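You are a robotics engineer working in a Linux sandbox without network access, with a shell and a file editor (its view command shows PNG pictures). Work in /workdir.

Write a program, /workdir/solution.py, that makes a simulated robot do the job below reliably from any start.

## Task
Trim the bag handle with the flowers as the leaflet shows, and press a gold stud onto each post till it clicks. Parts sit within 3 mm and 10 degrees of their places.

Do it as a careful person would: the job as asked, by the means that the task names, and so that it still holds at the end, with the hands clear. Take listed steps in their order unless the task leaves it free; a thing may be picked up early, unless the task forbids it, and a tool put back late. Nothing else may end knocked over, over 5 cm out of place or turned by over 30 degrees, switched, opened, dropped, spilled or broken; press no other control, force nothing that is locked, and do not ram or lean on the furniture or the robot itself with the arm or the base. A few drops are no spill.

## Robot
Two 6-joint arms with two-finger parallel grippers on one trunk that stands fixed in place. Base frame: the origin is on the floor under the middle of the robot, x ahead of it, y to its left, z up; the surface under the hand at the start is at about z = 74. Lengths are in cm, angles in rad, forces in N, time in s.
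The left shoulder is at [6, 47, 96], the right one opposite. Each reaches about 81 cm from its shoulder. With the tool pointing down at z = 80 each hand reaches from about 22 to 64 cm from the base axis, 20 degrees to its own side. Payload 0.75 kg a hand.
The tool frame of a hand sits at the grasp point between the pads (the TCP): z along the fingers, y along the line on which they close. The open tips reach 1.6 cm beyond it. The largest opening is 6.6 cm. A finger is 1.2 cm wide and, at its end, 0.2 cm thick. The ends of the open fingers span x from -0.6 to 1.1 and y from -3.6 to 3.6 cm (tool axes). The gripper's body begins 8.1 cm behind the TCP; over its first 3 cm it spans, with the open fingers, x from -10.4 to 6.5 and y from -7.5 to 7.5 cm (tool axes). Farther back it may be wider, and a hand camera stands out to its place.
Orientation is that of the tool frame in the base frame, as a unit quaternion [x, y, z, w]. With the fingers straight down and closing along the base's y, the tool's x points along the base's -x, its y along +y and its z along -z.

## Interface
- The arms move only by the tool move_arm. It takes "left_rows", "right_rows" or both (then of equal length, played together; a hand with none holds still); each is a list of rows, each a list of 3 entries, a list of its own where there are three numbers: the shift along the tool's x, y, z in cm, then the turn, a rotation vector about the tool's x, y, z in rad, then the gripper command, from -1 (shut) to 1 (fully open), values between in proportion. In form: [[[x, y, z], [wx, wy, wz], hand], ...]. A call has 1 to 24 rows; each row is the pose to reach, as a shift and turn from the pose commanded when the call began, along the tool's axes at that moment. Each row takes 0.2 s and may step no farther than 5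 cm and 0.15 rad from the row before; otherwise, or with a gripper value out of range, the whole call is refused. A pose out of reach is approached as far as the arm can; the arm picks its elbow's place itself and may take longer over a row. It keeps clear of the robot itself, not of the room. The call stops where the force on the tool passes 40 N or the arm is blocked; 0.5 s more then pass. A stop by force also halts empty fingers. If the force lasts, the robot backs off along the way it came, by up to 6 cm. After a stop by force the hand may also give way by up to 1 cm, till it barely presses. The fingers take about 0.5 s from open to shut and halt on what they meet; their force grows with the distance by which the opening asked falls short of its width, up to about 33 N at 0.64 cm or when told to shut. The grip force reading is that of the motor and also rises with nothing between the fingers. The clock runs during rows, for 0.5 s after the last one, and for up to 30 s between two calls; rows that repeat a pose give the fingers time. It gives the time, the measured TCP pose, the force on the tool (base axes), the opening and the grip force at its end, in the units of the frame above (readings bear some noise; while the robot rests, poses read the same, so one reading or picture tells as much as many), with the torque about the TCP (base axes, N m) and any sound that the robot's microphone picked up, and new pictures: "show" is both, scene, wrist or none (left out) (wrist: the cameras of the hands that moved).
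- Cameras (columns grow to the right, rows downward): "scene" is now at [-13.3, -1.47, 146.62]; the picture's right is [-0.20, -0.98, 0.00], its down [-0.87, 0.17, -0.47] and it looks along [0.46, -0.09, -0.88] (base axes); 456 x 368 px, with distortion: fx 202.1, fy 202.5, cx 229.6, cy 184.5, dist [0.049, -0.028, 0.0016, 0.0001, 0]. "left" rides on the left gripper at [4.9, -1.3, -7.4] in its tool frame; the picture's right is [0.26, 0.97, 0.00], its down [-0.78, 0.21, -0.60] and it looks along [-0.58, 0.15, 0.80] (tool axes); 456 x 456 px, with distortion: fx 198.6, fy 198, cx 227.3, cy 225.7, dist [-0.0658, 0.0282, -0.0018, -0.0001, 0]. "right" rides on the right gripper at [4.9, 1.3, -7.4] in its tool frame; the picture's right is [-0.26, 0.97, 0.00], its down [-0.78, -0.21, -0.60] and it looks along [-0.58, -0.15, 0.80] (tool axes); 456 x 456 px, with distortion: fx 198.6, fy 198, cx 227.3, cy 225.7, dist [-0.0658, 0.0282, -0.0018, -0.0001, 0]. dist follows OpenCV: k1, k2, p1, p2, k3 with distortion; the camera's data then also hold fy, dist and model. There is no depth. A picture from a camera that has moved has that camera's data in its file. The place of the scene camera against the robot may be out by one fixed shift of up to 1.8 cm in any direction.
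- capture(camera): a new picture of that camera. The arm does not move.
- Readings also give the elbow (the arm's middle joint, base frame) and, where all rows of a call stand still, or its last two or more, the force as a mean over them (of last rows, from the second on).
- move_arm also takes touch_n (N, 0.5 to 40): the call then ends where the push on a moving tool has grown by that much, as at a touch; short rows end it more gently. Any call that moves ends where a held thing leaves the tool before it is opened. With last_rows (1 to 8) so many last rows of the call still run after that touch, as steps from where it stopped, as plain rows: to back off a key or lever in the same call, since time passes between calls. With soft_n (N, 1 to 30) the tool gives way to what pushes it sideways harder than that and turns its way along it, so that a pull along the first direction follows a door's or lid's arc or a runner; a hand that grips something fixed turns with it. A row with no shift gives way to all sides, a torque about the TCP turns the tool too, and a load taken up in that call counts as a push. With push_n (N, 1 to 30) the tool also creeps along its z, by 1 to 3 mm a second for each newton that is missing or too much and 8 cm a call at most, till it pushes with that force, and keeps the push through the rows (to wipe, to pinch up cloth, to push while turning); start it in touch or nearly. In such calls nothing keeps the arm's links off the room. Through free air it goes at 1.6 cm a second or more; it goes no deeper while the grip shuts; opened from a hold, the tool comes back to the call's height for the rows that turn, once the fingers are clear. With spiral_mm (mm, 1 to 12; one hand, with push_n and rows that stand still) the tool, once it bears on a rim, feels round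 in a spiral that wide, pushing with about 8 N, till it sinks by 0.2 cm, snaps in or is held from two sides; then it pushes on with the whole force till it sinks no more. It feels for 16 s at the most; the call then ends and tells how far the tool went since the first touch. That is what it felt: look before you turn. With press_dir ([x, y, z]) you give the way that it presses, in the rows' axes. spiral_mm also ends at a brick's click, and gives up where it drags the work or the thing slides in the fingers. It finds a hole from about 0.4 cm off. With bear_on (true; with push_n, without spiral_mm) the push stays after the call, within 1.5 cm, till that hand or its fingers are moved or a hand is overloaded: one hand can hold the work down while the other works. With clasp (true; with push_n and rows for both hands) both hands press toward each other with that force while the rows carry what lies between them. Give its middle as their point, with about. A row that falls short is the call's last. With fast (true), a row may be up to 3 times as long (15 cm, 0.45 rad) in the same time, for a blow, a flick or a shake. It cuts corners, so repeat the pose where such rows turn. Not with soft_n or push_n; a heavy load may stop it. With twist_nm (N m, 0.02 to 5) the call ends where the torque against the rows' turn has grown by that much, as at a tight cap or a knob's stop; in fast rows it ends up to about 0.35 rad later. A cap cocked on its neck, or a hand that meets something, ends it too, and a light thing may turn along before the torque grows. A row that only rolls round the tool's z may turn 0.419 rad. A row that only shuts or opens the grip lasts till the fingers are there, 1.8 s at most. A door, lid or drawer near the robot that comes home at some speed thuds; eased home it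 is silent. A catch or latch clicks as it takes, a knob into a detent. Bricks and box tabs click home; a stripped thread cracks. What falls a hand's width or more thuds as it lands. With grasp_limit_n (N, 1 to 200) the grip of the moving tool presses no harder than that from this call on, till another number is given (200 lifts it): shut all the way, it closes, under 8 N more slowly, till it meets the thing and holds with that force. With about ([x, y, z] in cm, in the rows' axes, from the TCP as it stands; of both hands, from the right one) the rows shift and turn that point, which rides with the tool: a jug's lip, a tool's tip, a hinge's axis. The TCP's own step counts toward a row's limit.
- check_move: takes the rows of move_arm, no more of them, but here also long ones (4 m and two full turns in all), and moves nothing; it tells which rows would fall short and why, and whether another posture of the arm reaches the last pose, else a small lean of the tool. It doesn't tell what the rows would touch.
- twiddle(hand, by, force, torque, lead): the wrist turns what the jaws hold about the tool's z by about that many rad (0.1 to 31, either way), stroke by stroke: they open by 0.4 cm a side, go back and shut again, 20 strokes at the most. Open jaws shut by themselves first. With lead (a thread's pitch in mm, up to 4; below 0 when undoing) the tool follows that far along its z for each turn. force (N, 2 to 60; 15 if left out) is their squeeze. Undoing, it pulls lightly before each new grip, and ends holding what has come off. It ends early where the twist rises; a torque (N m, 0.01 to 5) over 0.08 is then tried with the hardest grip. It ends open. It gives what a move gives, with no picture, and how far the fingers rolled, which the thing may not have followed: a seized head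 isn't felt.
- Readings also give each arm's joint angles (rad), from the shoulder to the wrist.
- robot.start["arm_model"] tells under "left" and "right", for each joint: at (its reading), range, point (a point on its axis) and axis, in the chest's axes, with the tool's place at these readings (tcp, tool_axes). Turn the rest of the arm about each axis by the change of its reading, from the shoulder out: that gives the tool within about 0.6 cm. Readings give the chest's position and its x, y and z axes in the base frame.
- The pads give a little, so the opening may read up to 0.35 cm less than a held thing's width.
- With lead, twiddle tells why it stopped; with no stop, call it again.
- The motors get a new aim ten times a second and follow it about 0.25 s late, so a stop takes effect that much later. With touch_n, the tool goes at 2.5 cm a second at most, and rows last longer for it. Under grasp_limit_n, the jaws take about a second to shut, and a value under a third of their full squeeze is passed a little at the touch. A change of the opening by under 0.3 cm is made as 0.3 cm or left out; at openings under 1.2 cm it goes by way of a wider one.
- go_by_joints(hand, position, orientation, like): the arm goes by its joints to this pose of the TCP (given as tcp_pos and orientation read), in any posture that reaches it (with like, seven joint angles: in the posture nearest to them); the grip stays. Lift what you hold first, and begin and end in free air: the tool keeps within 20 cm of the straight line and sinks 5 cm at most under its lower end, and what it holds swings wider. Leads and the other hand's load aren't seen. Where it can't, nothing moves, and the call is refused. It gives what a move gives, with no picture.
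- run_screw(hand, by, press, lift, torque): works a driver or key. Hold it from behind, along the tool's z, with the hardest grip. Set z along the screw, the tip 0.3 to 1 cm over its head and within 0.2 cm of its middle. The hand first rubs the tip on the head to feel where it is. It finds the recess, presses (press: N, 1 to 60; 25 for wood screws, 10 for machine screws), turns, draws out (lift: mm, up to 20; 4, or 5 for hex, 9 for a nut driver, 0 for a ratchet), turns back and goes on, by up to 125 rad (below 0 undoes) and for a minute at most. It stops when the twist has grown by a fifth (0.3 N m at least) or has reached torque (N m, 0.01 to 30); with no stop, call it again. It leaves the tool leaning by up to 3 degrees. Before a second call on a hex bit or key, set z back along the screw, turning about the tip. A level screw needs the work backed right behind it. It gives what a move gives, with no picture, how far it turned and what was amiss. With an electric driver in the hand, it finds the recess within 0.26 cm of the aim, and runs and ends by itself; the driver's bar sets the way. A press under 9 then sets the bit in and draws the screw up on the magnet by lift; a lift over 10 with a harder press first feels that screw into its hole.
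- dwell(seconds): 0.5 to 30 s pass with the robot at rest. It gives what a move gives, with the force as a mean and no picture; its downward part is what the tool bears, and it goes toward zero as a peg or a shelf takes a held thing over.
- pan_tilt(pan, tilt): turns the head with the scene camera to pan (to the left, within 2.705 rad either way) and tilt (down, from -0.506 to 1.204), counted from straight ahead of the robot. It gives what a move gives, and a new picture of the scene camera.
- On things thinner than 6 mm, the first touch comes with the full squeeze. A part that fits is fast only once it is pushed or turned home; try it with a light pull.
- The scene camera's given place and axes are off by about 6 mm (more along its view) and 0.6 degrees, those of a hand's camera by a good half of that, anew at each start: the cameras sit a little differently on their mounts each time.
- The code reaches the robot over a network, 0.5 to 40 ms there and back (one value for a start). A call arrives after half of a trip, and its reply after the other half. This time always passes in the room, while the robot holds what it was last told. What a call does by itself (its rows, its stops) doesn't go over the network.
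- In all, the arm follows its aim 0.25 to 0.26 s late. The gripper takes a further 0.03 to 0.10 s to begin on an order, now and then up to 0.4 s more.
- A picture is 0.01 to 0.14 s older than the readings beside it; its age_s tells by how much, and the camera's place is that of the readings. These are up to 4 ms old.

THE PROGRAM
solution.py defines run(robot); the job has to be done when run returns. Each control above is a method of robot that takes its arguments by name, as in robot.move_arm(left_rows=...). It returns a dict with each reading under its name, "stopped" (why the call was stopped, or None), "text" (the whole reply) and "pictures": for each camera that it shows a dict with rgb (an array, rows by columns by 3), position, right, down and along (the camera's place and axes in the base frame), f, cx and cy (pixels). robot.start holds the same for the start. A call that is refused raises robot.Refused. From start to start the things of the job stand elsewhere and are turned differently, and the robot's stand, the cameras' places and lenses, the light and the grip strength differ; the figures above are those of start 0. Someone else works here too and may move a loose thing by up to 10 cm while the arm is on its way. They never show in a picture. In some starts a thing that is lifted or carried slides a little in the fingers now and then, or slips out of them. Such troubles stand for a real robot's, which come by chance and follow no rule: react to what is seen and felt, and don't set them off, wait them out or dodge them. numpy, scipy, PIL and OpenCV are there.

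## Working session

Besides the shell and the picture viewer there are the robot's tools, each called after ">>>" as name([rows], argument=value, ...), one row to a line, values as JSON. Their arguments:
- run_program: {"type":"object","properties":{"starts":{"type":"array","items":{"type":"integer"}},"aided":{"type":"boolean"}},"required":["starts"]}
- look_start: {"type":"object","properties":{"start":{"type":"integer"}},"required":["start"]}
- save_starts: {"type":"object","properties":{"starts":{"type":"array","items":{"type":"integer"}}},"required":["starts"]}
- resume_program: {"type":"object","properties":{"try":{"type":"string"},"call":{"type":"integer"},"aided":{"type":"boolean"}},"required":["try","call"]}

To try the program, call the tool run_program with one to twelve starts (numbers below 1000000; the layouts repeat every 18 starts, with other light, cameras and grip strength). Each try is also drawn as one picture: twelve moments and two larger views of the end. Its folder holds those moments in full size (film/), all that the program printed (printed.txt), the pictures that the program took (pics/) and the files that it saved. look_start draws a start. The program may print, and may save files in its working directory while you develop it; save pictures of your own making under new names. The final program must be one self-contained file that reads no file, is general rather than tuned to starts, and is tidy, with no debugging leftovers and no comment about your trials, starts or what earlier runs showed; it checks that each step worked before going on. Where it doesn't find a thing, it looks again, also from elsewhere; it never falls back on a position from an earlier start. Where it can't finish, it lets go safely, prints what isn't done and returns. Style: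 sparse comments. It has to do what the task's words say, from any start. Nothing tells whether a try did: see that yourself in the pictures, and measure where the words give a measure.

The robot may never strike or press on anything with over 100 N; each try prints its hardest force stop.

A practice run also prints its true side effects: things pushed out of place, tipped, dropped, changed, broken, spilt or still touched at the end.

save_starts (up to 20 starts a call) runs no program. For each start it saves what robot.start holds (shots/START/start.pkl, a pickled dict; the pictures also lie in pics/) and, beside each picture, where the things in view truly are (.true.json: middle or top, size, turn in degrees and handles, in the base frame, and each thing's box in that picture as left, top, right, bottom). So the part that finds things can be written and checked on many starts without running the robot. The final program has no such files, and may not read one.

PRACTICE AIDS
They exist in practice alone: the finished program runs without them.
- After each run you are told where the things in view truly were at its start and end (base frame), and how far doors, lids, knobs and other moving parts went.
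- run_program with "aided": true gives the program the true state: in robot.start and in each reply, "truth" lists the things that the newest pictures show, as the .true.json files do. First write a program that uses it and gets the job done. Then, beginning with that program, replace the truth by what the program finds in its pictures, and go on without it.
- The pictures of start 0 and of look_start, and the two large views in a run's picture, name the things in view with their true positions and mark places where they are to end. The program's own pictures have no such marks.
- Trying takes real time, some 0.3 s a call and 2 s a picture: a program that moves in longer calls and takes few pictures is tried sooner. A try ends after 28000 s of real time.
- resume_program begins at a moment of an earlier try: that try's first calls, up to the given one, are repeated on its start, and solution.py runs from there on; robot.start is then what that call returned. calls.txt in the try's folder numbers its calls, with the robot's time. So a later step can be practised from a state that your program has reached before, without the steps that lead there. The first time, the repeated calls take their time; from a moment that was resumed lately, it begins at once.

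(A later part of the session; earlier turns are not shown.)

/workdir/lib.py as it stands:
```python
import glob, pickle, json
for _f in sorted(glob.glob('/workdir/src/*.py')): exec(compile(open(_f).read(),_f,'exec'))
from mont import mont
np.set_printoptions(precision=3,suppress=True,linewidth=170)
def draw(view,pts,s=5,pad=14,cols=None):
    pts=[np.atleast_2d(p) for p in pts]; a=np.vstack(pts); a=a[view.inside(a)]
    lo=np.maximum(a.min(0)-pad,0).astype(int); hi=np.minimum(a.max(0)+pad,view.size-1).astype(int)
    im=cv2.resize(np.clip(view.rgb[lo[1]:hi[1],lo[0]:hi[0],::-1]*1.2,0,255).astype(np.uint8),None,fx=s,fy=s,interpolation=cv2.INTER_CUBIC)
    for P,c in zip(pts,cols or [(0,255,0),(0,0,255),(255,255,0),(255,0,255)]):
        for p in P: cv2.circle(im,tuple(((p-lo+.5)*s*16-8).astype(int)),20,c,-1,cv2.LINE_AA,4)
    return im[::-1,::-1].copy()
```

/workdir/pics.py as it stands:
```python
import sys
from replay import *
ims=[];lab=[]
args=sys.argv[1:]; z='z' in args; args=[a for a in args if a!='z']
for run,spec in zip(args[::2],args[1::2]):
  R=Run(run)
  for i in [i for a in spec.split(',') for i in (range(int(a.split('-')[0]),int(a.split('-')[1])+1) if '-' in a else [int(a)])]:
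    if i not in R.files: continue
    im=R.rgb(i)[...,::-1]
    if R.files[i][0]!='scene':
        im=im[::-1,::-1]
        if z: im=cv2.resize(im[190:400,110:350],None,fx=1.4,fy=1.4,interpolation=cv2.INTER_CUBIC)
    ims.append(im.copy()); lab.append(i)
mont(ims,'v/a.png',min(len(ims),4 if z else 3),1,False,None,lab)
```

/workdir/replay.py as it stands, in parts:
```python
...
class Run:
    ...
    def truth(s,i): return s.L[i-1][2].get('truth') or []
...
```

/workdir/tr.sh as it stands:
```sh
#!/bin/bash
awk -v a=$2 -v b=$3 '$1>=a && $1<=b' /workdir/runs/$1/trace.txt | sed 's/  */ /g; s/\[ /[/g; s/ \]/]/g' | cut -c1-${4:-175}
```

```bash
cd /workdir && ls -la dev; cat dev/slips.py | head -60; grep -l -i resume dev/* *.py; sed -n 60,70p runs/028_start41/calls.txt | cut -c1-200; ./tr.sh 028_start38 385 430 200 | grep -v hndl | head -70
```

```text
total 60
drwxr-xr-x  2 agent agent 4096 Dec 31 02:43 .
drwxr-xr-x 16 agent agent 4096 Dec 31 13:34 ..
-rw-r--r--  1 agent agent 1997 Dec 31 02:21 drops.py
-rw-r--r--  1 agent agent 4820 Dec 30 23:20 exp1.py
-rw-r--r--  1 agent agent 1299 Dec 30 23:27 exp2.py
-rw-r--r--  1 agent agent 5488 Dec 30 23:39 exp3.py
-rw-r--r--  1 agent agent  741 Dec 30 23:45 exp4.py
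-rw-r--r--  1 agent agent 2052 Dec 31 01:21 grips.py
-rw-r--r--  1 agent agent 6653 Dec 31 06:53 hooks.py
-rw-r--r--  1 agent agent  915 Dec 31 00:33 probe.py
-rw-r--r--  1 agent agent  996 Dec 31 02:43 slips.py
-rw-r--r--  1 agent agent 1826 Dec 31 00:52 spiral.py


# forced drops: the fingers open at some point on the way
_send = Arm.send


def _dropping(self, commands, grip=None, **options):
    job = STATE.get('job')
    rng = STATE.setdefault('rng', np.random.default_rng(int(abs(self.robot.start['left_tcp_pos'][0] * 1000)) + 1))
    if job and job.grip and grip is None and self.grip < -0.9 and self.pose[2, 3] > 78 and not job.grip.roll:
        part = job.grip.part
        if not hasattr(part, 'fate'):
            part.fate = rng.choice([0, 0, 0, 1, 2]) if rng.random() < (0.7 if part.kind == 'stud' else 0.35) else -1
        part.fate -= 1
        if part.fate == -1:
            _send(self, commands[:max(1, int(len(commands) * rng.uniform(0.2, 1.0)))], show='none')
            self.fingers(min(self.opening + 1.2, OPEN))
            print(len(LOG), 'DROP', part.kind, (self.pose @ inv(job.grip.tool))[:3, 3])
            trace('DROP')
            raise Snag('dropped')
    return _send(self, commands, grip, **options)


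Arm.send = _dropping
60 133.8 s move_arm
61 135.3 s move_arm
62 137.4 s move_arm
63 139.2 s move_arm
64 141.5 s move_arm
65 143.5 s move_arm
66 145.5 s move_arm
67 150.9 s move_arm
68 152.0 s move_arm
69 156.9 s move_arm
70 159.6 s move_arm
385 part STUD gold sh 0.54 [40.92 -5.72 78.01] d [-0.02 -0.04 -0.01 -0.03 0.01 0.] T(41.0 -6.0 77.9 y-38 t0)
385 opening 1.36
385 THREAD 3
386 part STUD gold sh 0.50 [59.12 1.66 78.86] d [-0.14 0.04 0.08 0.01 -0.3 0.] T(59.3 1.4 78.7 y-50 t3)
387 part STUD gold sh 0.52 [59.52 1.69 77.84] d [0.04 0.02 -0.02 -0.03 0.21 0.] T(59.7 1.4 77.7 y-51 t3)
388 part STUD gold sh 0.33 [59.45 1.56 77.24] d [0.01 0.03 -0.03 -0.02 0.05 -0.] T(59.5 1.2 77.1 y-51 t3)
389 part STUD gold sh 0.50 [59.67 1.52 76.69] d [0.09 -0.03 -0.01 0.04 0.29 0.] T(59.7 1.2 76.6 y-51 t3)
390 part STUD gold sh 0.33 [59.55 1.6 76.48] d [0.04 -0.1 0.13 0.03 0.27 0.] T(59.5 1.4 76.2 y-51 t2)
391 part STUD gold sh 0.21 [59.54 1.49 76.46] d [-0.08 -0.04 -0.08 0.02 -0.23 0.] T(59.6 1.3 76.3 y-51 t2)
393 part STUD gold sh 0.56 [59.57 1.42 76.26] d [-0. -0.04 -0.04 0. 0. -0.] T(59.5 1.4 76.2 y-50 t0)
393 is_on_post True -0.0
393 PRESS 3 34
397 !! move_arm None ['heard: snap']
397 MOUNT a gold stud 4
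397 TAKE a gold stud 4
397 choose right tilt 0.30 strain 0.39 relay [44.2 1.4 74.]
400 part STUD gold sh 0.44 [53.07 -43.87 74.01] d [-0.53 -0.07 0.01 -0. -0. -0.] T(59.6 1.4 76.1 y-50 t0)
400 part STUD gold sh 0.17 [58.42 -34.68 74.24] d [0.42 -0.08 0.24 0. 0. -0.] T(59.6 1.4 76.1 y-50 t0)
400 SNAG a gold stud has moved
400 RECOVER
400 IS_PUT_RIGHT 4
401 part LARGE yellow sh 0.83 [59.64 -4.27 75.22] d [-0.02 0.04 -0.04 -0.06 -0.43 5.37] T(59.6 -4.2 75.4 y-152 t0)
401 is_on_post True -1.6
401 part SMALL blue sh 0.88 [59.73 -4.25 75.51] d [-0.03 0.13 -0.05 -0.89 -0.88 -0.32] T(59.5 -4.3 75.7 y-163 t0)
401 is_on_post True -1.0
401 IS_PUT_RIGHT 3
403 part LARGE purple sh 0.70 [59.68 1.44 75.3] d [0.02 0.17 -0.11 -0.84 0.79 6.74] T(59.6 1.4 75.4 y25 t0)
403 is_on_post True -4.9
403 part SMALL pink sh 0.68 [59.69 1.47 75.69] d [0.01 0.18 -0.02 -0.93 0.03 -0.77] T(59.7 1.4 75.7 y-24 t0)
403 is_on_post True -6.8
403 IS_PUT_RIGHT 2
404 part LARGE white sh 0.71 [59.65 7.1 75.29] d [0.03 0.08 -0.09 -0.46 0.2 7.98] T(59.6 7.0 75.4 y-90 t0)
404 is_on_post True 0.2
404 part SMALL red sh 0.75 [59.72 7.09 75.6] d [0.05 0.14 -0.08 0.14 -0.05 -0.74] T(59.6 6.9 75.7 y-90 t0)
404 is_on_post True -0.2
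404 IS_PUT_RIGHT 1
405 part LARGE blue sh 0.79 [59.52 12.63 75.33] d [0.03 0. -0.07 -0.18 0.2 5.23] T(59.5 12.5 75.4 y-153 t0)
405 is_on_post True -2.8
405 part SMALL yellow sh 0.83 [59.61 12.62 75.63] d [0.04 0.09 -0.07 -0.22 0.07 0.11] T(59.6 12.6 75.7 y52 t0)
405 is_on_post True -2.4
405 IS_PUT_RIGHT 0
406 part LARGE pink sh 0.80 [59.63 18.24 75.3] d [0.04 0.13 -0.11 -0.36 0.57 4.84] T(59.6 18.1 75.4 y-30 t0)
406 is_on_post True 0.1
406 part SMALL white sh 0.78 [59.61 18.29 75.73] d [0. 0.1 0.02 -0.05 0.03 0.17] T(59.7 18.1 75.7 y-18 t0)
406 is_on_post True -0.1
406 TAKE a gold stud 4
406 SEARCH a gold stud
408 fallen [53.2 -44. 74.5] STUD 0.42 t0 y0 z74.6 | STUD_LYING 0.58 t0 y-89 z74.3 | STUD_OVER 0.41 t0 y0 z74.5 | T(59.6 12.6 76.1 y177 t0)
409 fallen [53. -43.6 74.28] STUD 0.26 t0 y0 z74.5 | STUD_LYING 0.44 t0 y-179 z74.3 | STUD_OVER 0.31 t0 y0 z74.2 | T(59.6 12.6 76.1 y177 t0)
415 fallen [55.2 -12.8 74.5] STUD 0.29 t0 y0 z75.0 | STUD_LYING 0.37 t0 y179 z74.9 | STUD_OVER 0.26 t0 y0 z74.8 | T(48.7 0.2 74.0 y-20 t0)
415 fallen [47.8 -1.2 74.5] STUD 0.91 t0 y0 z74.0 | STUD_LYING 0.73 t0 y89 z74.1 | STUD_OVER 0.85 t0 y0 z73.8 | T(48.7 0.2 74.0 y-20 t0)
417 fallen [48.8 0.4 74.04] STUD 0.87 t0 y0 z74.1 | STUD_LYING 0.87 t0 y134 z74.0 | STUD_OVER 0.80 t0 y0 z73.9 | T(48.7 0.2 74.0 y-20 t0)
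420 fallen [48.2 -0.6 74.12] STUD 0.88 t0 y0 z74.0 | STUD_LYING 0.80 t0 y45 z73.9 | STUD_OVER 0.79 t0 y0 z73.8 | T(48.7 0.2 74.0 y-20 t0)
420 found STUD [48.65 -0.1 74.02] y0
420 choose right tilt 0.62 strain 0.55 [59.6 -4.29 76.06]
422 part STUD gold sh 1.00 [48.77 -0.18 74.05] d [-0.03 0.22 0.03 -0. -0. 0.] T(48.7 0.2 74.0 y-20 t0)
422 choose right tilt 0.62 strain 0.55 [59.6 -4.29 76.06]
423 part STUD gold sh 1.00 [48.91 -0.09 73.98] d [0.14 0.1 -0.07 -0. -0. 0.] T(48.7 0.2 74.0 y-20 t0)
424 part STUD gold sh 0.98 [48.87 -0.1 73.98] d [-0.04 -0.01 0. -0. -0. 0.] T(48.7 0.2 74.0 y-20 t0)
425 part STUD gold sh 0.85 [48.8 -0.19 74.] d [-0.07 -0.09 0.02 0. -0. 0.] T(48.7 0.2 74.0 y-20 t0)
426 part STUD gold sh 0.88 [48.8 -0.16 74.] d [0. 0.02 -0.01 0. -0. -0.] T(48.7 0.2 74.0 y-20 t0)
428 part STUD gold sh 0.73 [48.83 -0.28 77.77] d [0.07 0.01 -0. 0.05 -0.13 0.] T(48.8 0.0 77.8 y-20 t0)
428 opening 1.39
428 THREAD 4
429 part STUD gold sh 0.69 [59.56 -4.52 78.68] d [0.02 0.03 -0.02 -0.02 0.06 -0.] T(59.6 -4.3 78.7 y-62 t1)
430 part STUD gold sh 0.50 [59.54 -4.39 77.8] d [0.01 0.01 -0.04 0.01 0.11 -0.] T(59.6 -4.2 77.9 y-62 t1)
```

```bash
cd /workdir && python3 - <<'E'
from replay import *
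R=Run('028_start38')
print([(i,f[0]) for i,f in R.files.items() if f[0]=='scene'])
last=None
for i in range(1,len(R.L)+1):
    for t in R.truth(i):
        if 'stamp' in t['name']:
            k=(tuple(np.round(t['centre'],1)),round(t['yaw']))
            if k!=last: print(i,t['name'],k,t.get('size'))
            last=k
for i in range(397,413):
    r=R.L[i-1][2]; print(i,R.L[i-1][0],r.get('right_tcp_pos'),np.round(Rotation.from_quat(r['right_orientation']).as_matrix()[:,2],2),r.get('right_wrist_force'))
for t in R.st['truth']: print(t['name'],np.round(t['centre'],1),t.get('size'))
E
python3 pics.py 028_start38 5,6,7,400,408,409,413
```

```text
[(5, 'scene'), (414, 'scene')]
3 letter c stamp ((np.float64(47.4), np.float64(-43.7), np.float64(76.0)), -90) [1.6, 2.4, 2.9]
8 letter a stamp ((np.float64(47.4), np.float64(-48.9), np.float64(76.0)), -90) [1.8, 2.4, 2.9]
9 letter c stamp ((np.float64(47.4), np.float64(-43.7), np.float64(76.0)), -90) [1.6, 2.4, 2.9]
9 letter a stamp ((np.float64(47.4), np.float64(-48.9), np.float64(76.0)), -90) [1.8, 2.4, 2.9]
9 letter m stamp ((np.float64(47.4), np.float64(-54.1), np.float64(76.0)), -90) [1.9, 2.4, 2.9]
10 letter c stamp ((np.float64(47.4), np.float64(-43.7), np.float64(76.0)), -90) [1.6, 2.4, 2.9]
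10 letter a stamp ((np.float64(47.4), np.float64(-48.9), np.float64(76.0)), -90) [1.8, 2.4, 2.9]
10 letter m stamp ((np.float64(47.4), np.float64(-54.1), np.float64(76.0)), -90) [1.9, 2.4, 2.9]
11 letter c stamp ((np.float64(47.4), np.float64(-43.7), np.float64(76.0)), -90) [1.6, 2.4, 2.9]
11 letter a stamp ((np.float64(47.4), np.float64(-48.9), np.float64(76.0)), -90) [1.8, 2.4, 2.9]
11 letter m stamp ((np.float64(47.4), np.float64(-54.1), np.float64(76.0)), -90) [1.9, 2.4, 2.9]
12 letter c stamp ((np.float64(47.4), np.float64(-43.7), np.float64(76.0)), -90) [1.6, 2.4, 2.9]
12 letter a stamp ((np.float64(47.4), np.float64(-48.9), np.float64(76.0)), -90) [1.8, 2.4, 2.9]
12 letter m stamp ((np.float64(47.4), np.float64(-54.1), np.float64(76.0)), -90) [1.9, 2.4, 2.9]
13 letter c stamp ((np.float64(47.4), np.float64(-43.7), np.float64(76.0)), -90) [1.6, 2.4, 2.9]
13 letter a stamp ((np.float64(47.4), np.float64(-48.9), np.float64(76.0)), -90) [1.8, 2.4, 2.9]
13 letter m stamp ((np.float64(47.4), np.float64(-54.1), np.float64(76.0)), -90) [1.9, 2.4, 2.9]
14 letter c stamp ((np.float64(47.4), np.float64(-43.7), np.float64(76.0)), -90) [1.6, 2.4, 2.9]
14 letter a stamp ((np.float64(47.4), np.float64(-48.9), np.float64(76.0)), -90) [1.8, 2.4, 2.9]
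14 letter m stamp ((np.float64(47.4), np.float64(-54.1), np.float64(76.0)), -90) [1.9, 2.4, 2.9]
15 letter c stamp ((np.float64(47.4), np.float64(-43.7), np.float64(76.0)), -90) [1.6, 2.4, 2.9]
15 letter a stamp ((np.float64(47.4), np.float64(-48.9), np.float64(76.0)), -90) [1.8, 2.4, 2.9]
15 letter m stamp ((np.float64(47.4), np.float64(-54.1), np.float64(76.0)), -90) [1.9, 2.4, 2.9]
16 letter c stamp ((np.float64(47.4), np.float64(-43.7), np.float64(76.0)), -90) [1.6, 2.4, 2.9]
16 letter a stamp ((np.float64(47.4), np.float64(-48.9), np.float64(76.0)), -90) [1.8, 2.4, 2.9]
17 letter c stamp ((np.float64(47.4), np.float64(-43.7), np.float64(76.0)), -90) [1.6, 2.4, 2.9]
17 letter a stamp ((np.float64(47.4), np.float64(-48.9), np.float64(76.0)), -90) [1.8, 2.4, 2.9]
18 letter c stamp ((np.float64(47.4), np.float64(-43.7), np.float64(76.0)), -90) [1.6, 2.4, 2.9]
18 letter a stamp ((np.float64(47.4), np.float64(-48.9), np.float64(76.0)), -90) [1.8, 2.4, 2.9]
19 letter c stamp ((np.float64(47.4), np.float64(-43.7), np.float64(76.0)), -90) [1.6, 2.4, 2.9]
19 letter a stamp ((np.float64(47.4), np.float64(-48.9), np.float64(76.0)), -90) [1.8, 2.4, 2.9]
20 letter c stamp ((np.float64(47.4), np.float64(-43.7), np.float64(76.0)), -90) [1.6, 2.4, 2.9]
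20 letter a stamp ((np.float64(47.4), np.float64(-48.9), np.float64(76.0)), -90) [1.8, 2.4, 2.9]
21 letter c stamp ((np.float64(47.4), np.float64(-43.7), np.float64(76.0)), -90) [1.6, 2.4, 2.9]
21 letter a stamp ((np.float64(47.4), np.float64(-48.9), np.float64(76.0)), -90) [1.8, 2.4, 2.9]
22 letter c stamp ((np.float64(47.4), np.float64(-43.7), np.float64(76.0)), -90) [1.6, 2.4, 2.9]
22 letter a stamp ((np.float64(47.4), np.float64(-48.9), np.float64(76.0)), -90) [1.8, 2.4, 2.9]
23 letter c stamp ((np.float64(47.4), np.float64(-43.7), np.float64(76.0)), -90) [1.6, 2.4, 2.9]
23 letter a stamp ((np.float64(47.4), np.float64(-48.9), np.float64(76.0)), -90) [1.8, 2.4, 2.9]
24 letter c stamp ((np.float64(47.4), np.float64(-43.7), np.float64(76.0)), -90) [1.6, 2.4, 2.9]
24 letter a stamp ((np.float64(47.4), np.float64(-48.9), np.float64(76.0)), -90) [1.8, 2.4, 2.9]
25 letter c stamp ((np.float64(47.4), np.float64(-43.7), np.float64(76.0)), -90) [1.6, 2.4, 2.9]
25 letter a stamp ((np.float64(47.4), np.float64(-48.9), np.float64(76.0)), -90) [1.8, 2.4, 2.9]
26 letter c stamp ((np.float64(47.4), np.float64(-43.7), np.float64(76.0)), -90) [1.6, 2.4, 2.9]
26 letter a stamp ((np.float64(47.4), np.float64(-48.9), np.float64(76.0)), -90) [1.8, 2.4, 2.9]
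27 letter c stamp ((np.float64(47.4), np.float64(-43.7), np.float64(76.0)), -90) [1.6, 2.4, 2.9]
27 letter a stamp ((np.float64(47.4), np.float64(-48.9), np.float64(76.0)), -90) [1.8, 2.4, 2.9]
28 letter c stamp ((np.float64(47.4), np.float64(-43.7), np.float64(76.0)), -90) [1.6, 2.4, 2.9]
28 letter a stamp ((np.float64(47.4), np.float64(-48.9), np.float64(76.0)), -90) [1.8, 2.4, 2.9]
28 letter m stamp ((np.float64(47.4), np.float64(-54.1), np.float64(76.0)), -90) [1.9, 2.4, 2.9]
28 letter e stamp ((np.float64(53.6), np.float64(-43.7), np.float64(76.0)), -90) [1.2, 2.4, 2.9]
29 letter c stamp ((np.float64(47.4), np.float64(-43.7), np.float64(76.0)), -90) [1.6, 2.4, 2.9]
29 letter a stamp ((np.float64(47.4), np.float64(-48.9), np.float64(76.0)), -90) [1.8, 2.4, 2.9]
29 letter m stamp ((np.float64(47.4), np.float64(-54.1), np.float64(76.0)), -90) [1.9, 2.4, 2.9]
30 letter c stamp ((np.float64(47.4), np.float64(-43.7), np.float64(76.0)), -90) [1.6, 2.4, 2.9]
30 letter a stamp ((np.float64(47.4), np.float64(-48.9), np.float64(76.0)), -90) [1.8, 2.4, 2.9]
30 letter m stamp ((np.float64(47.4), np.float64(-54.1), np.float64(76.0)), -90) [1.9, 2.4, 2.9]
31 letter c stamp ((np.float64(47.4), np.float64(-43.7), np.float64(76.0)), -90) [1.6, 2.4, 2.9]
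31 letter a stamp ((np.float64(47.4), np.float64(-48.9), np.float64(76.0)), -90) [1.8, 2.4, 2.9]
31 letter m stamp ((np.float64(47.4), np.float64(-54.1), np.float64(76.0)), -90) [1.9, 2.4, 2.9]
32 letter c stamp ((np.float64(47.4), np.float64(-43.7), np.float64(76.0)), -90) [1.6, 2.4, 2.9]
32 letter a stamp ((np.float64(47.4), np.float64(-48.9), np.float64(76.0)), -90) [1.8, 2.4, 2.9]
32 letter m stamp ((np.float64(47.4), np.float64(-54.1), np.float64(76.0)), -90) [1.9, 2.4, 2.9]
33 letter c stamp ((np.float64(47.4), np.float64(-43.7), np.float64(76.0)), -90) [1.6, 2.4, 2.9]
33 letter a stamp ((np.float64(47.4), np.float64(-48.9), np.float64(76.0)), -90) [1.8, 2.4, 2.9]
33 letter m stamp ((np.float64(47.4), np.float64(-54.1), np.float64(76.0)), -90) [1.9, 2.4, 2.9]
34 letter c stamp ((np.float64(47.4), np.float64(-43.7), np.float64(76.0)), -90) [1.6, 2.4, 2.9]
42 letter a stamp ((np.float64(47.4), np.float64(-48.9), np.float64(76.0)), -90) [1.8, 2.4, 2.9]
43 letter c stamp ((np.float64(47.4), np.float64(-43.7), np.float64(76.0)), -90) [1.6, 2.4, 2.9]
43 letter a stamp ((np.float64(47.4), np.float64(-48.9), np.float64(76.0)), -90) [1.8, 2.4, 2.9]
44 letter c stamp ((np.float64(47.4), np.float64(-43.7), np.float64(76.0)), -90) [1.6, 2.4, 2.9]
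44 letter a stamp ((np.float64(47.4), np.float64(-48.9), np.float64(76.0)), -90) [1.8, 2.4, 2.9]
45 letter c stamp ((np.float64(47.4), np.float64(-43.7), np.float64(76.0)), -90) [1.6, 2.4, 2.9]
45 letter a stamp ((np.float64(47.4), np.float64(-48.9), np.float64(76.0)), -90) [1.8, 2.4, 2.9]
46 letter c stamp ((np.float64(47.4), np.float64(-43.7), np.float64(76.0)), -90) [1.6, 2.4, 2.9]
46 letter a stamp ((np.float64(47.4), np.float64(-48.9), np.float64(76.0)), -90) [1.8, 2.4, 2.9]
47 letter c stamp ((np.float64(47.4), np.float64(-43.7), np.float64(76.0)), -90) [1.6, 2.4, 2.9]
47 letter a stamp ((np.float64(47.4), np.float64(-48.9), np.float64(76.0)), -90) [1.8, 2.4, 2.9]
48 letter c stamp ((np.float64(47.4), np.float64(-43.7), np.float64(76.0)), -90) [1.6, 2.4, 2.9]
48 letter a stamp ((np.float64(47.4), np.float64(-48.9), np.float64(76.0)), -90) [1.8, 2.4, 2.9]
58 letter c stamp ((np.float64(47.4), np.float64(-43.7), np.float64(76.0)), -90) [1.6, 2.4, 2.9]
74 letter a stamp ((np.float64(47.4), np.float64(-48.9), np.float64(76.0)), -90) [1.8, 2.4, 2.9]
75 letter c stamp ((np.float64(47.4), np.float64(-43.7), np.float64(76.0)), -90) [1.6, 2.4, 2.9]
75 letter a stamp ((np.float64(47.4), np.float64(-48.9), np.float64(76.0)), -90) [1.8, 2.4, 2.9]
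76 letter c stamp ((np.float64(47.4), np.float64(-43.7), np.float64(76.0)), -90) [1.6, 2.4, 2.9]
76 letter a stamp ((np.float64(47.4), np.float64(-48.9), np.float64(76.0)), -90) [1.8, 2.4, 2.9]
77 letter c stamp ((np.float64(47.4), np.float64(-43.7), np.float64(76.0)), -90) [1.6, 2.4, 2.9]
80 letter a stamp ((np.float64(47.4), np.float64(-48.9), np.float64(76.0)), -90) [1.8, 2.4, 2.9]
80 letter m stamp ((np.float64(47.4), np.float64(-54.1), np.float64(76.0)), -90) [1.9, 2.4, 2.9]
93 letter c stamp ((np.float64(47.4), np.float64(-43.7), np.float64(76.0)), -90) [1.6, 2.4, 2.9]
101 letter a stamp ((np.float64(47.4), np.float64(-48.9), np.float64(76.0)), -90) [1.8, 2.4, 2.9]
102 letter c stamp ((np.float64(47.4), np.float64(-43.7), np.float64(76.0)), -90) [1.6, 2.4, 2.9]
102 letter a stamp ((np.float64(47.4), np.float64(-48.9), np.float64(76.0)), -90) [1.8, 2.4, 2.9]
103 letter c stamp ((np.float64(47.4), np.float64(-43.7), np.float64(76.0)), -90) [1.6, 2.4, 2.9]
103 letter a stamp ((np.float64(47.4), np.float64(-48.9), np.float64(76.0)), -90) [1.8, 2.4, 2.9]
104 letter c stamp ((np.float64(47.4), np.float64(-43.7), np.float64(76.0)), -90) [1.6, 2.4, 2.9]
104 letter a stamp ((np.float64(47.4), np.float64(-48.9), np.float64(76.0)), -90) [1.8, 2.4, 2.9]
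105 letter c stamp ((np.float64(47.4), np.float64(-43.7), np.float64(76.0)), -90) [1.6, 2.4, 2.9]
107 letter a stamp ((np.float64(47.4), np.float64(-48.9), np.float64(76.0)), -90) [1.8, 2.4, 2.9]
108 letter c stamp ((np.float64(47.4), np.float64(-43.7), np.float64(76.0)), -90) [1.6, 2.4, 2.9]
108 letter a stamp ((np.float64(47.4), np.float64(-48.9), np.float64(76.0)), -90) [1.8, 2.4, 2.9]
109 letter c stamp ((np.float64(47.4), np.float64(-43.7), np.float64(76.0)), -90) [1.6, 2.4, 2.9]
109 letter a stamp ((np.float64(47.4), np.float64(-48.9), np.float64(76.0)), -90) [1.8, 2.4, 2.9]
110 letter c stamp ((np.float64(47.4), np.float64(-43.7), np.float64(76.0)), -90) [1.6, 2.4, 2.9]
110 letter a stamp ((np.float64(47.4), np.float64(-48.9), np.float64(76.0)), -90) [1.8, 2.4, 2.9]
111 letter c stamp ((np.float64(47.4), np.float64(-43.7), np.float64(76.0)), -90) [1.6, 2.4, 2.9]
111 letter a stamp ((np.float64(47.4), np.float64(-48.9), np.float64(76.0)), -90) [1.8, 2.4, 2.9]
117 letter c stamp ((np.float64(47.4), np.float64(-43.7), np.float64(76.0)), -90) [1.6, 2.4, 2.9]
117 letter a stamp ((np.float64(47.4), np.float64(-48.9), np.float64(76.0)), -90) [1.8, 2.4, 2.9]
117 letter m stamp ((np.float64(47.4), np.float64(-54.1), np.float64(76.0)), -90) [1.9, 2.4, 2.9]
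133 letter c stamp ((np.float64(47.4), np.float64(-43.7), np.float64(76.0)), -90) [1.6, 2.4, 2.9]
133 letter a stamp ((np.float64(47.4), np.float64(-48.9), np.float64(76.0)), -90) [1.8, 2.4, 2.9]
133 letter m stamp ((np.float64(47.4), np.float64(-54.1), np.float64(76.0)), -90) [1.9, 2.4, 2.9]
134 letter c stamp ((np.float64(47.4), np.float64(-43.7), np.float64(76.0)), -90) [1.6, 2.4, 2.9]
134 letter a stamp ((np.float64(47.4), np.float64(-48.9), np.float64(76.0)), -90) [1.8, 2.4, 2.9]
135 letter c stamp ((np.float64(47.4), np.float64(-43.7), np.float64(76.0)), -90) [1.6, 2.4, 2.9]
135 letter a stamp ((np.float64(47.4), np.float64(-48.9), np.float64(76.0)), -90) [1.8, 2.4, 2.9]
136 letter c stamp ((np.float64(47.4), np.float64(-43.7), np.float64(76.0)), -90) [1.6, 2.4, 2.9]
136 letter a stamp ((np.float64(47.4), np.float64(-48.9), np.float64(76.0)), -90) [1.8, 2.4, 2.9]
137 letter c stamp ((np.float64(47.4), np.float64(-43.7), np.float64(76.0)), -90) [1.6, 2.4, 2.9]
137 letter a stamp ((np.float64(47.4), np.float64(-48.9), np.float64(76.0)), -90) [1.8, 2.4, 2.9]
137 letter m stamp ((np.float64(47.4), np.float64(-54.1), np.float64(76.0)), -90) [1.9, 2.4, 2.9]
138 letter c stamp ((np.float64(47.4), np.float64(-43.7), np.float64(76.0)), -90) [1.6, 2.4, 2.9]
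138 letter a stamp ((np.float64(47.4), np.float64(-48.9), np.float64(76.0)), -90) [1.8, 2.4, 2.9]
138 letter m stamp ((np.float64(47.4), np.float64(-54.1), np.float64(76.0)), -90) [1.9, 2.4, 2.9]
138 letter e stamp ((np.float64(53.6), np.float64(-43.7), np.float64(76.0)), -90) [1.2, 2.4, 2.9]
138 heart stamp ((np.float64(53.6), np.float64(-48.9), np.float64(76.0)), -90) [2.1, 2.4, 2.9]
139 letter c stamp ((np.float64(47.4), np.float64(-43.7), np.float64(76.0)), -90) [1.6, 2.4, 2.9]
139 letter e stamp ((np.float64(53.6), np.float64(-43.7), np.float64(76.0)), -90) [1.2, 2.4, 2.9]
140 letter c stamp ((np.float64(47.4), np.float64(-43.7), np.float64(76.0)), -90) [1.6, 2.4, 2.9]
140 letter e stamp ((np.float64(53.6), np.float64(-43.7), np.float64(76.0)), -90) [1.2, 2.4, 2.9]
141 letter c stamp ((np.float64(47.4), np.float64(-43.7), np.float64(76.0)), -90) [1.6, 2.4, 2.9]
141 letter e stamp ((np.float64(53.6), np.float64(-43.7), np.float64(76.0)), -90) [1.2, 2.4, 2.9]
142 letter c stamp ((np.float64(47.4), np.float64(-43.7), np.float64(76.0)), -90) [1.6, 2.4, 2.9]
142 letter e stamp ((np.float64(53.6), np.float64(-43.7), np.float64(76.0)), -90) [1.2, 2.4, 2.9]
142 letter a stamp ((np.float64(47.4), np.float64(-48.9), np.float64(76.0)), -90) [1.8, 2.4, 2.9]
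143 letter c stamp ((np.float64(47.4), np.float64(-43.7), np.float64(76.0)), -90) [1.6, 2.4, 2.9]
143 letter e stamp ((np.float64(53.6), np.float64(-43.7), np.float64(76.0)), -90) [1.2, 2.4, 2.9]
143 letter a stamp ((np.float64(47.4), np.float64(-48.9), np.float64(76.0)), -90) [1.8, 2.4, 2.9]
143 heart stamp ((np.float64(53.6), np.float64(-48.9), np.float64(76.0)), -90) [2.1, 2.4, 2.9]
144 letter c stamp ((np.float64(47.4), np.float64(-43.7), np.float64(76.0)), -90) [1.6, 2.4, 2.9]
144 letter e stamp ((np.float64(53.6), np.float64(-43.7), np.float64(76.0)), -90) [1.2, 2.4, 2.9]
144 letter a stamp ((np.float64(47.4), np.float64(-48.9), np.float64(76.0)), -90) [1.8, 2.4, 2.9]
144 heart stamp ((np.float64(53.6), np.float64(-48.9), np.float64(76.0)), -90) [2.1, 2.4, 2.9]
145 letter c stamp ((np.float64(47.4), np.float64(-43.7), np.float64(76.0)), -90) [1.6, 2.4, 2.9]
145 letter e stamp ((np.float64(53.6), np.float64(-43.7), np.float64(76.0)), -90) [1.2, 2.4, 2.9]
151 letter c stamp ((np.float64(47.4), np.float64(-43.7), np.float64(76.0)), -90) [1.6, 2.4, 2.9]
151 letter a stamp ((np.float64(47.4), np.float64(-48.9), np.float64(76.0)), -90) [1.8, 2.4, 2.9]
151 letter m stamp ((np.float64(47.4), np.float64(-54.1), np.float64(76.0)), -90) [1.9, 2.4, 2.9]
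159 letter c stamp ((np.float64(47.4), np.float64(-43.7), np.float64(76.0)), -90) [1.6, 2.4, 2.9]
167 letter a stamp ((np.float64(47.4), np.float64(-48.9), np.float64(76.0)), -90) [1.8, 2.4, 2.9]
167 letter m stamp ((np.float64(47.4), np.float64(-54.1), np.float64(76.0)), -90) [1.9, 2.4, 2.9]
168 letter c stamp ((np.float64(47.4), np.float64(-43.7), np.float64(76.0)), -90) [1.6, 2.4, 2.9]
168 letter e stamp ((np.float64(53.6), np.float64(-43.7), np.float64(76.0)), -90) [1.2, 2.4, 2.9]
< truncated lines 156-206 >
...47.4), np.float64(-43.7), np.float64(76.0)), -90) [1.6, 2.4, 2.9]
222 letter e stamp ((np.float64(53.6), np.float64(-43.7), np.float64(76.0)), -90) [1.2, 2.4, 2.9]
223 letter c stamp ((np.float64(47.4), np.float64(-43.7), np.float64(76.0)), -90) [1.6, 2.4, 2.9]
224 letter e stamp ((np.float64(53.6), np.float64(-43.7), np.float64(76.0)), -90) [1.2, 2.4, 2.9]
230 letter c stamp ((np.float64(47.4), np.float64(-43.7), np.float64(76.0)), -90) [1.6, 2.4, 2.9]
230 letter a stamp ((np.float64(47.4), np.float64(-48.9), np.float64(76.0)), -90) [1.8, 2.4, 2.9]
230 letter m stamp ((np.float64(47.4), np.float64(-54.1), np.float64(76.0)), -90) [1.9, 2.4, 2.9]
240 letter c stamp ((np.float64(47.4), np.float64(-43.7), np.float64(76.0)), -90) [1.6, 2.4, 2.9]
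249 letter a stamp ((np.float64(47.4), np.float64(-48.9), np.float64(76.0)), -90) [1.8, 2.4, 2.9]
249 letter m stamp ((np.float64(47.4), np.float64(-54.1), np.float64(76.0)), -90) [1.9, 2.4, 2.9]
250 letter c stamp ((np.float64(47.4), np.float64(-43.7), np.float64(76.0)), -90) [1.6, 2.4, 2.9]
250 letter e stamp ((np.float64(53.6), np.float64(-43.7), np.float64(76.0)), -90) [1.2, 2.4, 2.9]
250 letter a stamp ((np.float64(47.4), np.float64(-48.9), np.float64(76.0)), -90) [1.8, 2.4, 2.9]
250 heart stamp ((np.float64(53.6), np.float64(-48.9), np.float64(76.0)), -90) [2.1, 2.4, 2.9]
251 letter c stamp ((np.float64(47.4), np.float64(-43.7), np.float64(76.0)), -90) [1.6, 2.4, 2.9]
251 letter e stamp ((np.float64(53.6), np.float64(-43.7), np.float64(76.0)), -90) [1.2, 2.4, 2.9]
251 letter a stamp ((np.float64(47.4), np.float64(-48.9), np.float64(76.0)), -90) [1.8, 2.4, 2.9]
251 heart stamp ((np.float64(53.6), np.float64(-48.9), np.float64(76.0)), -90) [2.1, 2.4, 2.9]
252 letter c stamp ((np.float64(47.4), np.float64(-43.7), np.float64(76.0)), -90) [1.6, 2.4, 2.9]
252 letter e stamp ((np.float64(53.6), np.float64(-43.7), np.float64(76.0)), -90) [1.2, 2.4, 2.9]
252 letter a stamp ((np.float64(47.4), np.float64(-48.9), np.float64(76.0)), -90) [1.8, 2.4, 2.9]
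252 heart stamp ((np.float64(53.6), np.float64(-48.9), np.float64(76.0)), -90) [2.1, 2.4, 2.9]
253 letter c stamp ((np.float64(47.4), np.float64(-43.7), np.float64(76.0)), -90) [1.6, 2.4, 2.9]
253 letter e stamp ((np.float64(53.6), np.float64(-43.7), np.float64(76.0)), -90) [1.2, 2.4, 2.9]
253 letter a stamp ((np.float64(47.4), np.float64(-48.9), np.float64(76.0)), -90) [1.8, 2.4, 2.9]
253 heart stamp ((np.float64(53.6), np.float64(-48.9), np.float64(76.0)), -90) [2.1, 2.4, 2.9]
254 letter c stamp ((np.float64(47.4), np.float64(-43.7), np.float64(76.0)), -90) [1.6, 2.4, 2.9]
254 letter e stamp ((np.float64(53.6), np.float64(-43.7), np.float64(76.0)), -90) [1.2, 2.4, 2.9]
254 letter a stamp ((np.float64(47.4), np.float64(-48.9), np.float64(76.0)), -90) [1.8, 2.4, 2.9]
254 heart stamp ((np.float64(53.6), np.float64(-48.9), np.float64(76.0)), -90) [2.1, 2.4, 2.9]
255 letter c stamp ((np.float64(47.4), np.float64(-43.7), np.float64(76.0)), -90) [1.6, 2.4, 2.9]
255 letter e stamp ((np.float64(53.6), np.float64(-43.7), np.float64(76.0)), -90) [1.2, 2.4, 2.9]
255 letter a stamp ((np.float64(47.4), np.float64(-48.9), np.float64(76.0)), -90) [1.8, 2.4, 2.9]
255 heart stamp ((np.float64(53.6), np.float64(-48.9), np.float64(76.0)), -90) [2.1, 2.4, 2.9]
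256 letter c stamp ((np.float64(47.4), np.float64(-43.7), np.float64(76.0)), -90) [1.6, 2.4, 2.9]
256 letter e stamp ((np.float64(53.6), np.float64(-43.7), np.float64(76.0)), -90) [1.2, 2.4, 2.9]
256 letter a stamp ((np.float64(47.4), np.float64(-48.9), np.float64(76.0)), -90) [1.8, 2.4, 2.9]
256 heart stamp ((np.float64(53.6), np.float64(-48.9), np.float64(76.0)), -90) [2.1, 2.4, 2.9]
269 letter e stamp ((np.float64(53.6), np.float64(-43.7), np.float64(76.0)), -90) [1.2, 2.4, 2.9]
277 letter c stamp ((np.float64(47.4), np.float64(-43.7), np.float64(76.0)), -90) [1.6, 2.4, 2.9]
278 letter a stamp ((np.float64(47.4), np.float64(-48.9), np.float64(76.0)), -90) [1.8, 2.4, 2.9]
278 letter m stamp ((np.float64(47.4), np.float64(-54.1), np.float64(76.0)), -90) [1.9, 2.4, 2.9]
278 letter e stamp ((np.float64(53.6), np.float64(-43.7), np.float64(76.0)), -90) [1.2, 2.4, 2.9]
278 heart stamp ((np.float64(53.6), np.float64(-48.9), np.float64(76.0)), -90) [2.1, 2.4, 2.9]
279 letter c stamp ((np.float64(47.4), np.float64(-43.7), np.float64(76.0)), -90) [1.6, 2.4, 2.9]
279 letter a stamp ((np.float64(47.4), np.float64(-48.9), np.float64(76.0)), -90) [1.8, 2.4, 2.9]
280 letter c stamp ((np.float64(47.4), np.float64(-43.7), np.float64(76.0)), -90) [1.6, 2.4, 2.9]
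282 letter a stamp ((np.float64(47.4), np.float64(-48.9), np.float64(76.0)), -90) [1.8, 2.4, 2.9]
282 letter m stamp ((np.float64(47.4), np.float64(-54.1), np.float64(76.0)), -90) [1.9, 2.4, 2.9]
284 letter c stamp ((np.float64(47.4), np.float64(-43.7), np.float64(76.0)), -90) [1.6, 2.4, 2.9]
284 letter a stamp ((np.float64(47.4), np.float64(-48.9), np.float64(76.0)), -90) [1.8, 2.4, 2.9]
285 letter c stamp ((np.float64(47.4), np.float64(-43.7), np.float64(76.0)), -90) [1.6, 2.4, 2.9]
290 letter a stamp ((np.float64(47.4), np.float64(-48.9), np.float64(76.0)), -90) [1.8, 2.4, 2.9]
291 letter c stamp ((np.float64(47.4), np.float64(-43.7), np.float64(76.0)), -90) [1.6, 2.4, 2.9]
291 letter a stamp ((np.float64(47.4), np.float64(-48.9), np.float64(76.0)), -90) [1.8, 2.4, 2.9]
292 letter c stamp ((np.float64(47.4), np.float64(-43.7), np.float64(76.0)), -90) [1.6, 2.4, 2.9]
292 letter a stamp ((np.float64(47.4), np.float64(-48.9), np.float64(76.0)), -90) [1.8, 2.4, 2.9]
293 letter c stamp ((np.float64(47.4), np.float64(-43.7), np.float64(76.0)), -90) [1.6, 2.4, 2.9]
293 letter a stamp ((np.float64(47.4), np.float64(-48.9), np.float64(76.0)), -90) [1.8, 2.4, 2.9]
294 letter c stamp ((np.float64(47.4), np.float64(-43.7), np.float64(76.0)), -90) [1.6, 2.4, 2.9]
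294 letter a stamp ((np.float64(47.4), np.float64(-48.9), np.float64(76.0)), -90) [1.8, 2.4, 2.9]
295 letter c stamp ((np.float64(47.4), np.float64(-43.7), np.float64(76.0)), -90) [1.6, 2.4, 2.9]
295 letter a stamp ((np.float64(47.4), np.float64(-48.9), np.float64(76.0)), -90) [1.8, 2.4, 2.9]
296 letter c stamp ((np.float64(47.4), np.float64(-43.7), np.float64(76.0)), -90) [1.6, 2.4, 2.9]
296 letter a stamp ((np.float64(47.4), np.float64(-48.9), np.float64(76.0)), -90) [1.8, 2.4, 2.9]
297 letter c stamp ((np.float64(47.4), np.float64(-43.7), np.float64(76.0)), -90) [1.6, 2.4, 2.9]
297 letter a stamp ((np.float64(47.4), np.float64(-48.9), np.float64(76.0)), -90) [1.8, 2.4, 2.9]
298 letter c stamp ((np.float64(47.4), np.float64(-43.7), np.float64(76.0)), -90) [1.6, 2.4, 2.9]
298 letter a stamp ((np.float64(47.4), np.float64(-48.9), np.float64(76.0)), -90) [1.8, 2.4, 2.9]
299 letter c stamp ((np.float64(47.4), np.float64(-43.7), np.float64(76.0)), -90) [1.6, 2.4, 2.9]
299 letter a stamp ((np.float64(47.4), np.float64(-48.9), np.float64(76.0)), -90) [1.8, 2.4, 2.9]
300 letter c stamp ((np.float64(47.4), np.float64(-43.7), np.float64(76.0)), -90) [1.6, 2.4, 2.9]
300 letter a stamp ((np.float64(47.4), np.float64(-48.9), np.float64(76.0)), -90) [1.8, 2.4, 2.9]
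301 letter c stamp ((np.float64(47.4), np.float64(-43.7), np.float64(76.0)), -90) [1.6, 2.4, 2.9]
301 letter a stamp ((np.float64(47.4), np.float64(-48.9), np.float64(76.0)), -90) [1.8, 2.4, 2.9]
302 letter c stamp ((np.float64(47.4), np.float64(-43.7), np.float64(76.0)), -90) [1.6, 2.4, 2.9]
302 letter a stamp ((np.float64(47.4), np.float64(-48.9), np.float64(76.0)), -90) [1.8, 2.4, 2.9]
303 letter c stamp ((np.float64(47.4), np.float64(-43.7), np.float64(76.0)), -90) [1.6, 2.4, 2.9]
303 letter a stamp ((np.float64(47.4), np.float64(-48.9), np.float64(76.0)), -90) [1.8, 2.4, 2.9]
304 letter c stamp ((np.float64(47.4), np.float64(-43.7), np.float64(76.0)), -90) [1.6, 2.4, 2.9]
304 letter a stamp ((np.float64(47.4), np.float64(-48.9), np.float64(76.0)), -90) [1.8, 2.4, 2.9]
309 letter c stamp ((np.float64(47.4), np.float64(-43.7), np.float64(76.0)), -90) [1.6, 2.4, 2.9]
400 letter e stamp ((np.float64(53.6), np.float64(-43.7), np.float64(76.0)), -90) [1.2, 2.4, 2.9]
400 heart stamp ((np.float64(53.6), np.float64(-48.9), np.float64(76.0)), -90) [2.1, 2.4, 2.9]
400 letter c stamp ((np.float64(47.4), np.float64(-43.7), np.float64(76.0)), -90) [1.6, 2.4, 2.9]
400 letter a stamp ((np.float64(47.4), np.float64(-48.9), np.float64(76.0)), -90) [1.8, 2.4, 2.9]
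402 letter c stamp ((np.float64(47.4), np.float64(-43.7), np.float64(76.0)), -90) [1.6, 2.4, 2.9]
408 letter e stamp ((np.float64(53.6), np.float64(-43.7), np.float64(76.0)), -90) [1.2, 2.4, 2.9]
408 heart stamp ((np.float64(53.6), np.float64(-48.9), np.float64(76.0)), -90) [2.1, 2.4, 2.9]
408 letter c stamp ((np.float64(47.4), np.float64(-43.7), np.float64(76.0)), -90) [1.6, 2.4, 2.9]
408 letter a stamp ((np.float64(47.4), np.float64(-48.9), np.float64(76.0)), -90) [1.8, 2.4, 2.9]
408 letter l stamp ((np.float64(53.6), np.float64(-54.1), np.float64(76.0)), -90) [1.0, 2.4, 2.9]
409 letter e stamp ((np.float64(53.6), np.float64(-43.7), np.float64(76.0)), -90) [1.2, 2.4, 2.9]
409 letter c stamp ((np.float64(47.4), np.float64(-43.7), np.float64(76.0)), -90) [1.6, 2.4, 2.9]
409 heart stamp ((np.float64(53.6), np.float64(-48.9), np.float64(76.0)), -90) [2.1, 2.4, 2.9]
409 letter a stamp ((np.float64(47.4), np.float64(-48.9), np.float64(76.0)), -90) [1.8, 2.4, 2.9]
410 letter e stamp ((np.float64(53.6), np.float64(-43.7), np.float64(76.0)), -90) [1.2, 2.4, 2.9]
410 letter c stamp ((np.float64(47.4), np.float64(-43.7), np.float64(76.0)), -90) [1.6, 2.4, 2.9]
410 heart stamp ((np.float64(53.6), np.float64(-48.9), np.float64(76.0)), -90) [2.1, 2.4, 2.9]
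410 letter a stamp ((np.float64(47.4), np.float64(-48.9), np.float64(76.0)), -90) [1.8, 2.4, 2.9]
411 letter e stamp ((np.float64(53.6), np.float64(-43.7), np.float64(76.0)), -90) [1.2, 2.4, 2.9]
411 heart stamp ((np.float64(55.3), np.float64(-48.8), np.float64(76.0)), -83) [2.1, 2.4, 2.9]
411 letter c stamp ((np.float64(47.4), np.float64(-43.7), np.float64(76.0)), -90) [1.6, 2.4, 2.9]
411 letter a stamp ((np.float64(47.4), np.float64(-48.9), np.float64(76.0)), -90) [1.8, 2.4, 2.9]
412 letter e stamp ((np.float64(53.6), np.float64(-43.7), np.float64(76.0)), -90) [1.2, 2.4, 2.9]
412 heart stamp ((np.float64(55.3), np.float64(-48.8), np.float64(76.0)), -82) [2.1, 2.4, 2.9]
412 letter c stamp ((np.float64(47.4), np.float64(-43.7), np.float64(76.0)), -90) [1.6, 2.4, 2.9]
412 letter a stamp ((np.float64(47.4), np.float64(-48.9), np.float64(76.0)), -90) [1.8, 2.4, 2.9]
413 letter c stamp ((np.float64(47.4), np.float64(-43.7), np.float64(76.0)), -90) [1.6, 2.4, 2.9]
413 letter a stamp ((np.float64(47.4), np.float64(-48.9), np.float64(76.0)), -90) [1.8, 2.4, 2.9]
413 letter m stamp ((np.float64(47.4), np.float64(-54.1), np.float64(76.0)), -90) [1.9, 2.4, 2.9]
413 letter e stamp ((np.float64(53.6), np.float64(-43.7), np.float64(76.0)), -90) [1.2, 2.4, 2.9]
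414 letter c stamp ((np.float64(47.4), np.float64(-43.7), np.float64(76.0)), -90) [1.6, 2.4, 2.9]
414 letter a stamp ((np.float64(47.4), np.float64(-48.9), np.float64(76.0)), -90) [1.8, 2.4, 2.9]
414 letter m stamp ((np.float64(47.4), np.float64(-54.1), np.float64(76.0)), -90) [1.9, 2.4, 2.9]
414 letter e stamp ((np.float64(53.6), np.float64(-43.7), np.float64(76.0)), -90) [1.2, 2.4, 2.9]
414 heart stamp ((np.float64(55.3), np.float64(-48.8), np.float64(76.0)), -82) [2.1, 2.4, 2.9]
415 letter e stamp ((np.float64(53.6), np.float64(-43.7), np.float64(76.0)), -90) [1.2, 2.4, 2.9]
415 letter c stamp ((np.float64(47.4), np.float64(-43.7), np.float64(76.0)), -90) [1.6, 2.4, 2.9]
416 letter a stamp ((np.float64(47.4), np.float64(-48.9), np.float64(76.0)), -90) [1.8, 2.4, 2.9]
416 letter m stamp ((np.float64(47.4), np.float64(-54.1), np.float64(76.0)), -90) [1.9, 2.4, 2.9]
416 letter e stamp ((np.float64(53.6), np.float64(-43.7), np.float64(76.0)), -90) [1.2, 2.4, 2.9]
417 letter c stamp ((np.float64(47.4), np.float64(-43.7), np.float64(76.0)), -90) [1.6, 2.4, 2.9]
417 letter a stamp ((np.float64(47.4), np.float64(-48.9), np.float64(76.0)), -90) [1.8, 2.4, 2.9]
417 letter m stamp ((np.float64(47.4), np.float64(-54.1), np.float64(76.0)), -90) [1.9, 2.4, 2.9]
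418 letter c stamp ((np.float64(47.4), np.float64(-43.7), np.float64(76.0)), -90) [1.6, 2.4, 2.9]
418 letter a stamp ((np.float64(47.4), np.float64(-48.9), np.float64(76.0)), -90) [1.8, 2.4, 2.9]
418 letter m stamp ((np.float64(47.4), np.float64(-54.1), np.float64(76.0)), -90) [1.9, 2.4, 2.9]
419 letter c stamp ((np.float64(47.4), np.float64(-43.7), np.float64(76.0)), -90) [1.6, 2.4, 2.9]
419 letter a stamp ((np.float64(47.4), np.float64(-48.9), np.float64(76.0)), -90) [1.8, 2.4, 2.9]
419 letter m stamp ((np.float64(47.4), np.float64(-54.1), np.float64(76.0)), -90) [1.9, 2.4, 2.9]
419 letter e stamp ((np.float64(53.6), np.float64(-43.7), np.float64(76.0)), -90) [1.2, 2.4, 2.9]
419 heart stamp ((np.float64(55.3), np.float64(-48.8), np.float64(76.0)), -82) [2.1, 2.4, 2.9]
451 letter c stamp ((np.float64(47.4), np.float64(-43.7), np.float64(76.0)), -90) [1.6, 2.4, 2.9]
397 move_arm [30.04, -38.0, 104.33] [ 0.01  0.   -1.  ] [0.1, 0.3, -0.4]
398 move_arm [30.04, -38.0, 104.33] [ 0.01  0.   -1.  ] [-0.2, -0.3, -0.3]
399 move_arm [30.04, -38.0, 104.33] [ 0.01  0.   -1.  ] [0.5, -0.8, 0.4]
400 move_arm [53.64, -45.36, 85.81] [ 0.26  0.15 -0.96] [-3.4, 0.4, 1.0]
401 move_arm [56.26, -6.18, 82.49] [ 0.42  0.24 -0.88] [-5.1, -4.1, 0.4]
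402 move_arm [30.14, -37.88, 103.84] [-0.01  0.   -1.  ] [2.2, 0.7, -0.1]
403 move_arm [30.09, -37.9, 103.85] [-0.01  0.   -1.  ] [1.5, 0.7, 0.3]
404 move_arm [30.04, -37.89, 103.82] [-0.01  0.   -1.  ] [1.8, 0.7, 0.5]
405 move_arm [30.02, -37.9, 103.83] [-0.01  0.   -1.  ] [2.8, 0.8, -1.0]
406 move_arm [30.0, -37.91, 103.83] [-0.01  0.   -1.  ] [1.5, 0.1, -0.1]
407 move_arm [29.99, -37.93, 103.83] [-0.01  0.   -1.  ] [1.5, 2.0, -0.4]
408 move_arm [54.62, -44.05, 88.62] [ 0.1   0.   -0.99] [-3.6, -0.4, -0.3]
409 move_arm [51.28, -42.69, 79.02] [ 0.38 -0.22 -0.9 ] [-0.1, 0.0, 1.3]
410 move_arm [51.11, -42.65, 81.28] [ 0.38 -0.21 -0.9 ] [0.1, 0.5, -2.3]
411 move_arm [52.23, -45.99, 79.37] [ 0.24  0.37 -0.9 ] [-1.8, 0.3, 8.3]
412 move_arm [51.94, -46.02, 80.94] [ 0.22  0.37 -0.9 ] [0.0, 0.5, -1.9]
large flower [47.8 35.8 75.8] [5.0, 4.6, 0.8]
large flower [39.3 38.5 75.8] [5.0, 4.6, 0.8]
large flower [49.  27.9 75.8] [5.0, 4.6, 0.8]
large flower [41.8 22.7 75.8] [5.0, 4.6, 0.8]
large flower [40.5 30.6 75.8] [5.0, 4.6, 0.8]
small flower [ 43.6 -18.4  75.8] [3.3, 3.4, 0.7]
small flower [ 50.2 -21.8  75.8] [3.3, 3.4, 0.7]
small flower [ 43.8 -11.8  75.8] [3.3, 3.4, 0.7]
small flower [ 50.4 -15.3  75.8] [3.3, 3.4, 0.7]
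small flower [ 43.4 -24.9  75.8] [3.3, 3.4, 0.7]
press stud [41.  -6.  74.7] [1.5, 1.5, 1.4]
press stud [33.5 34.1 74.7] [1.5, 1.5, 1.4]
press stud [36.9 -0.4 74.7] [1.5, 1.5, 1.4]
press stud [42.2 14.  74.7] [1.5, 1.5, 1.4]
small peg board [ 46.9 -18.4  75. ] [18.8, 12.2, 2.0]
large peg board [44.5 31.2 75. ] [21.6, 13.6, 2.0]
```

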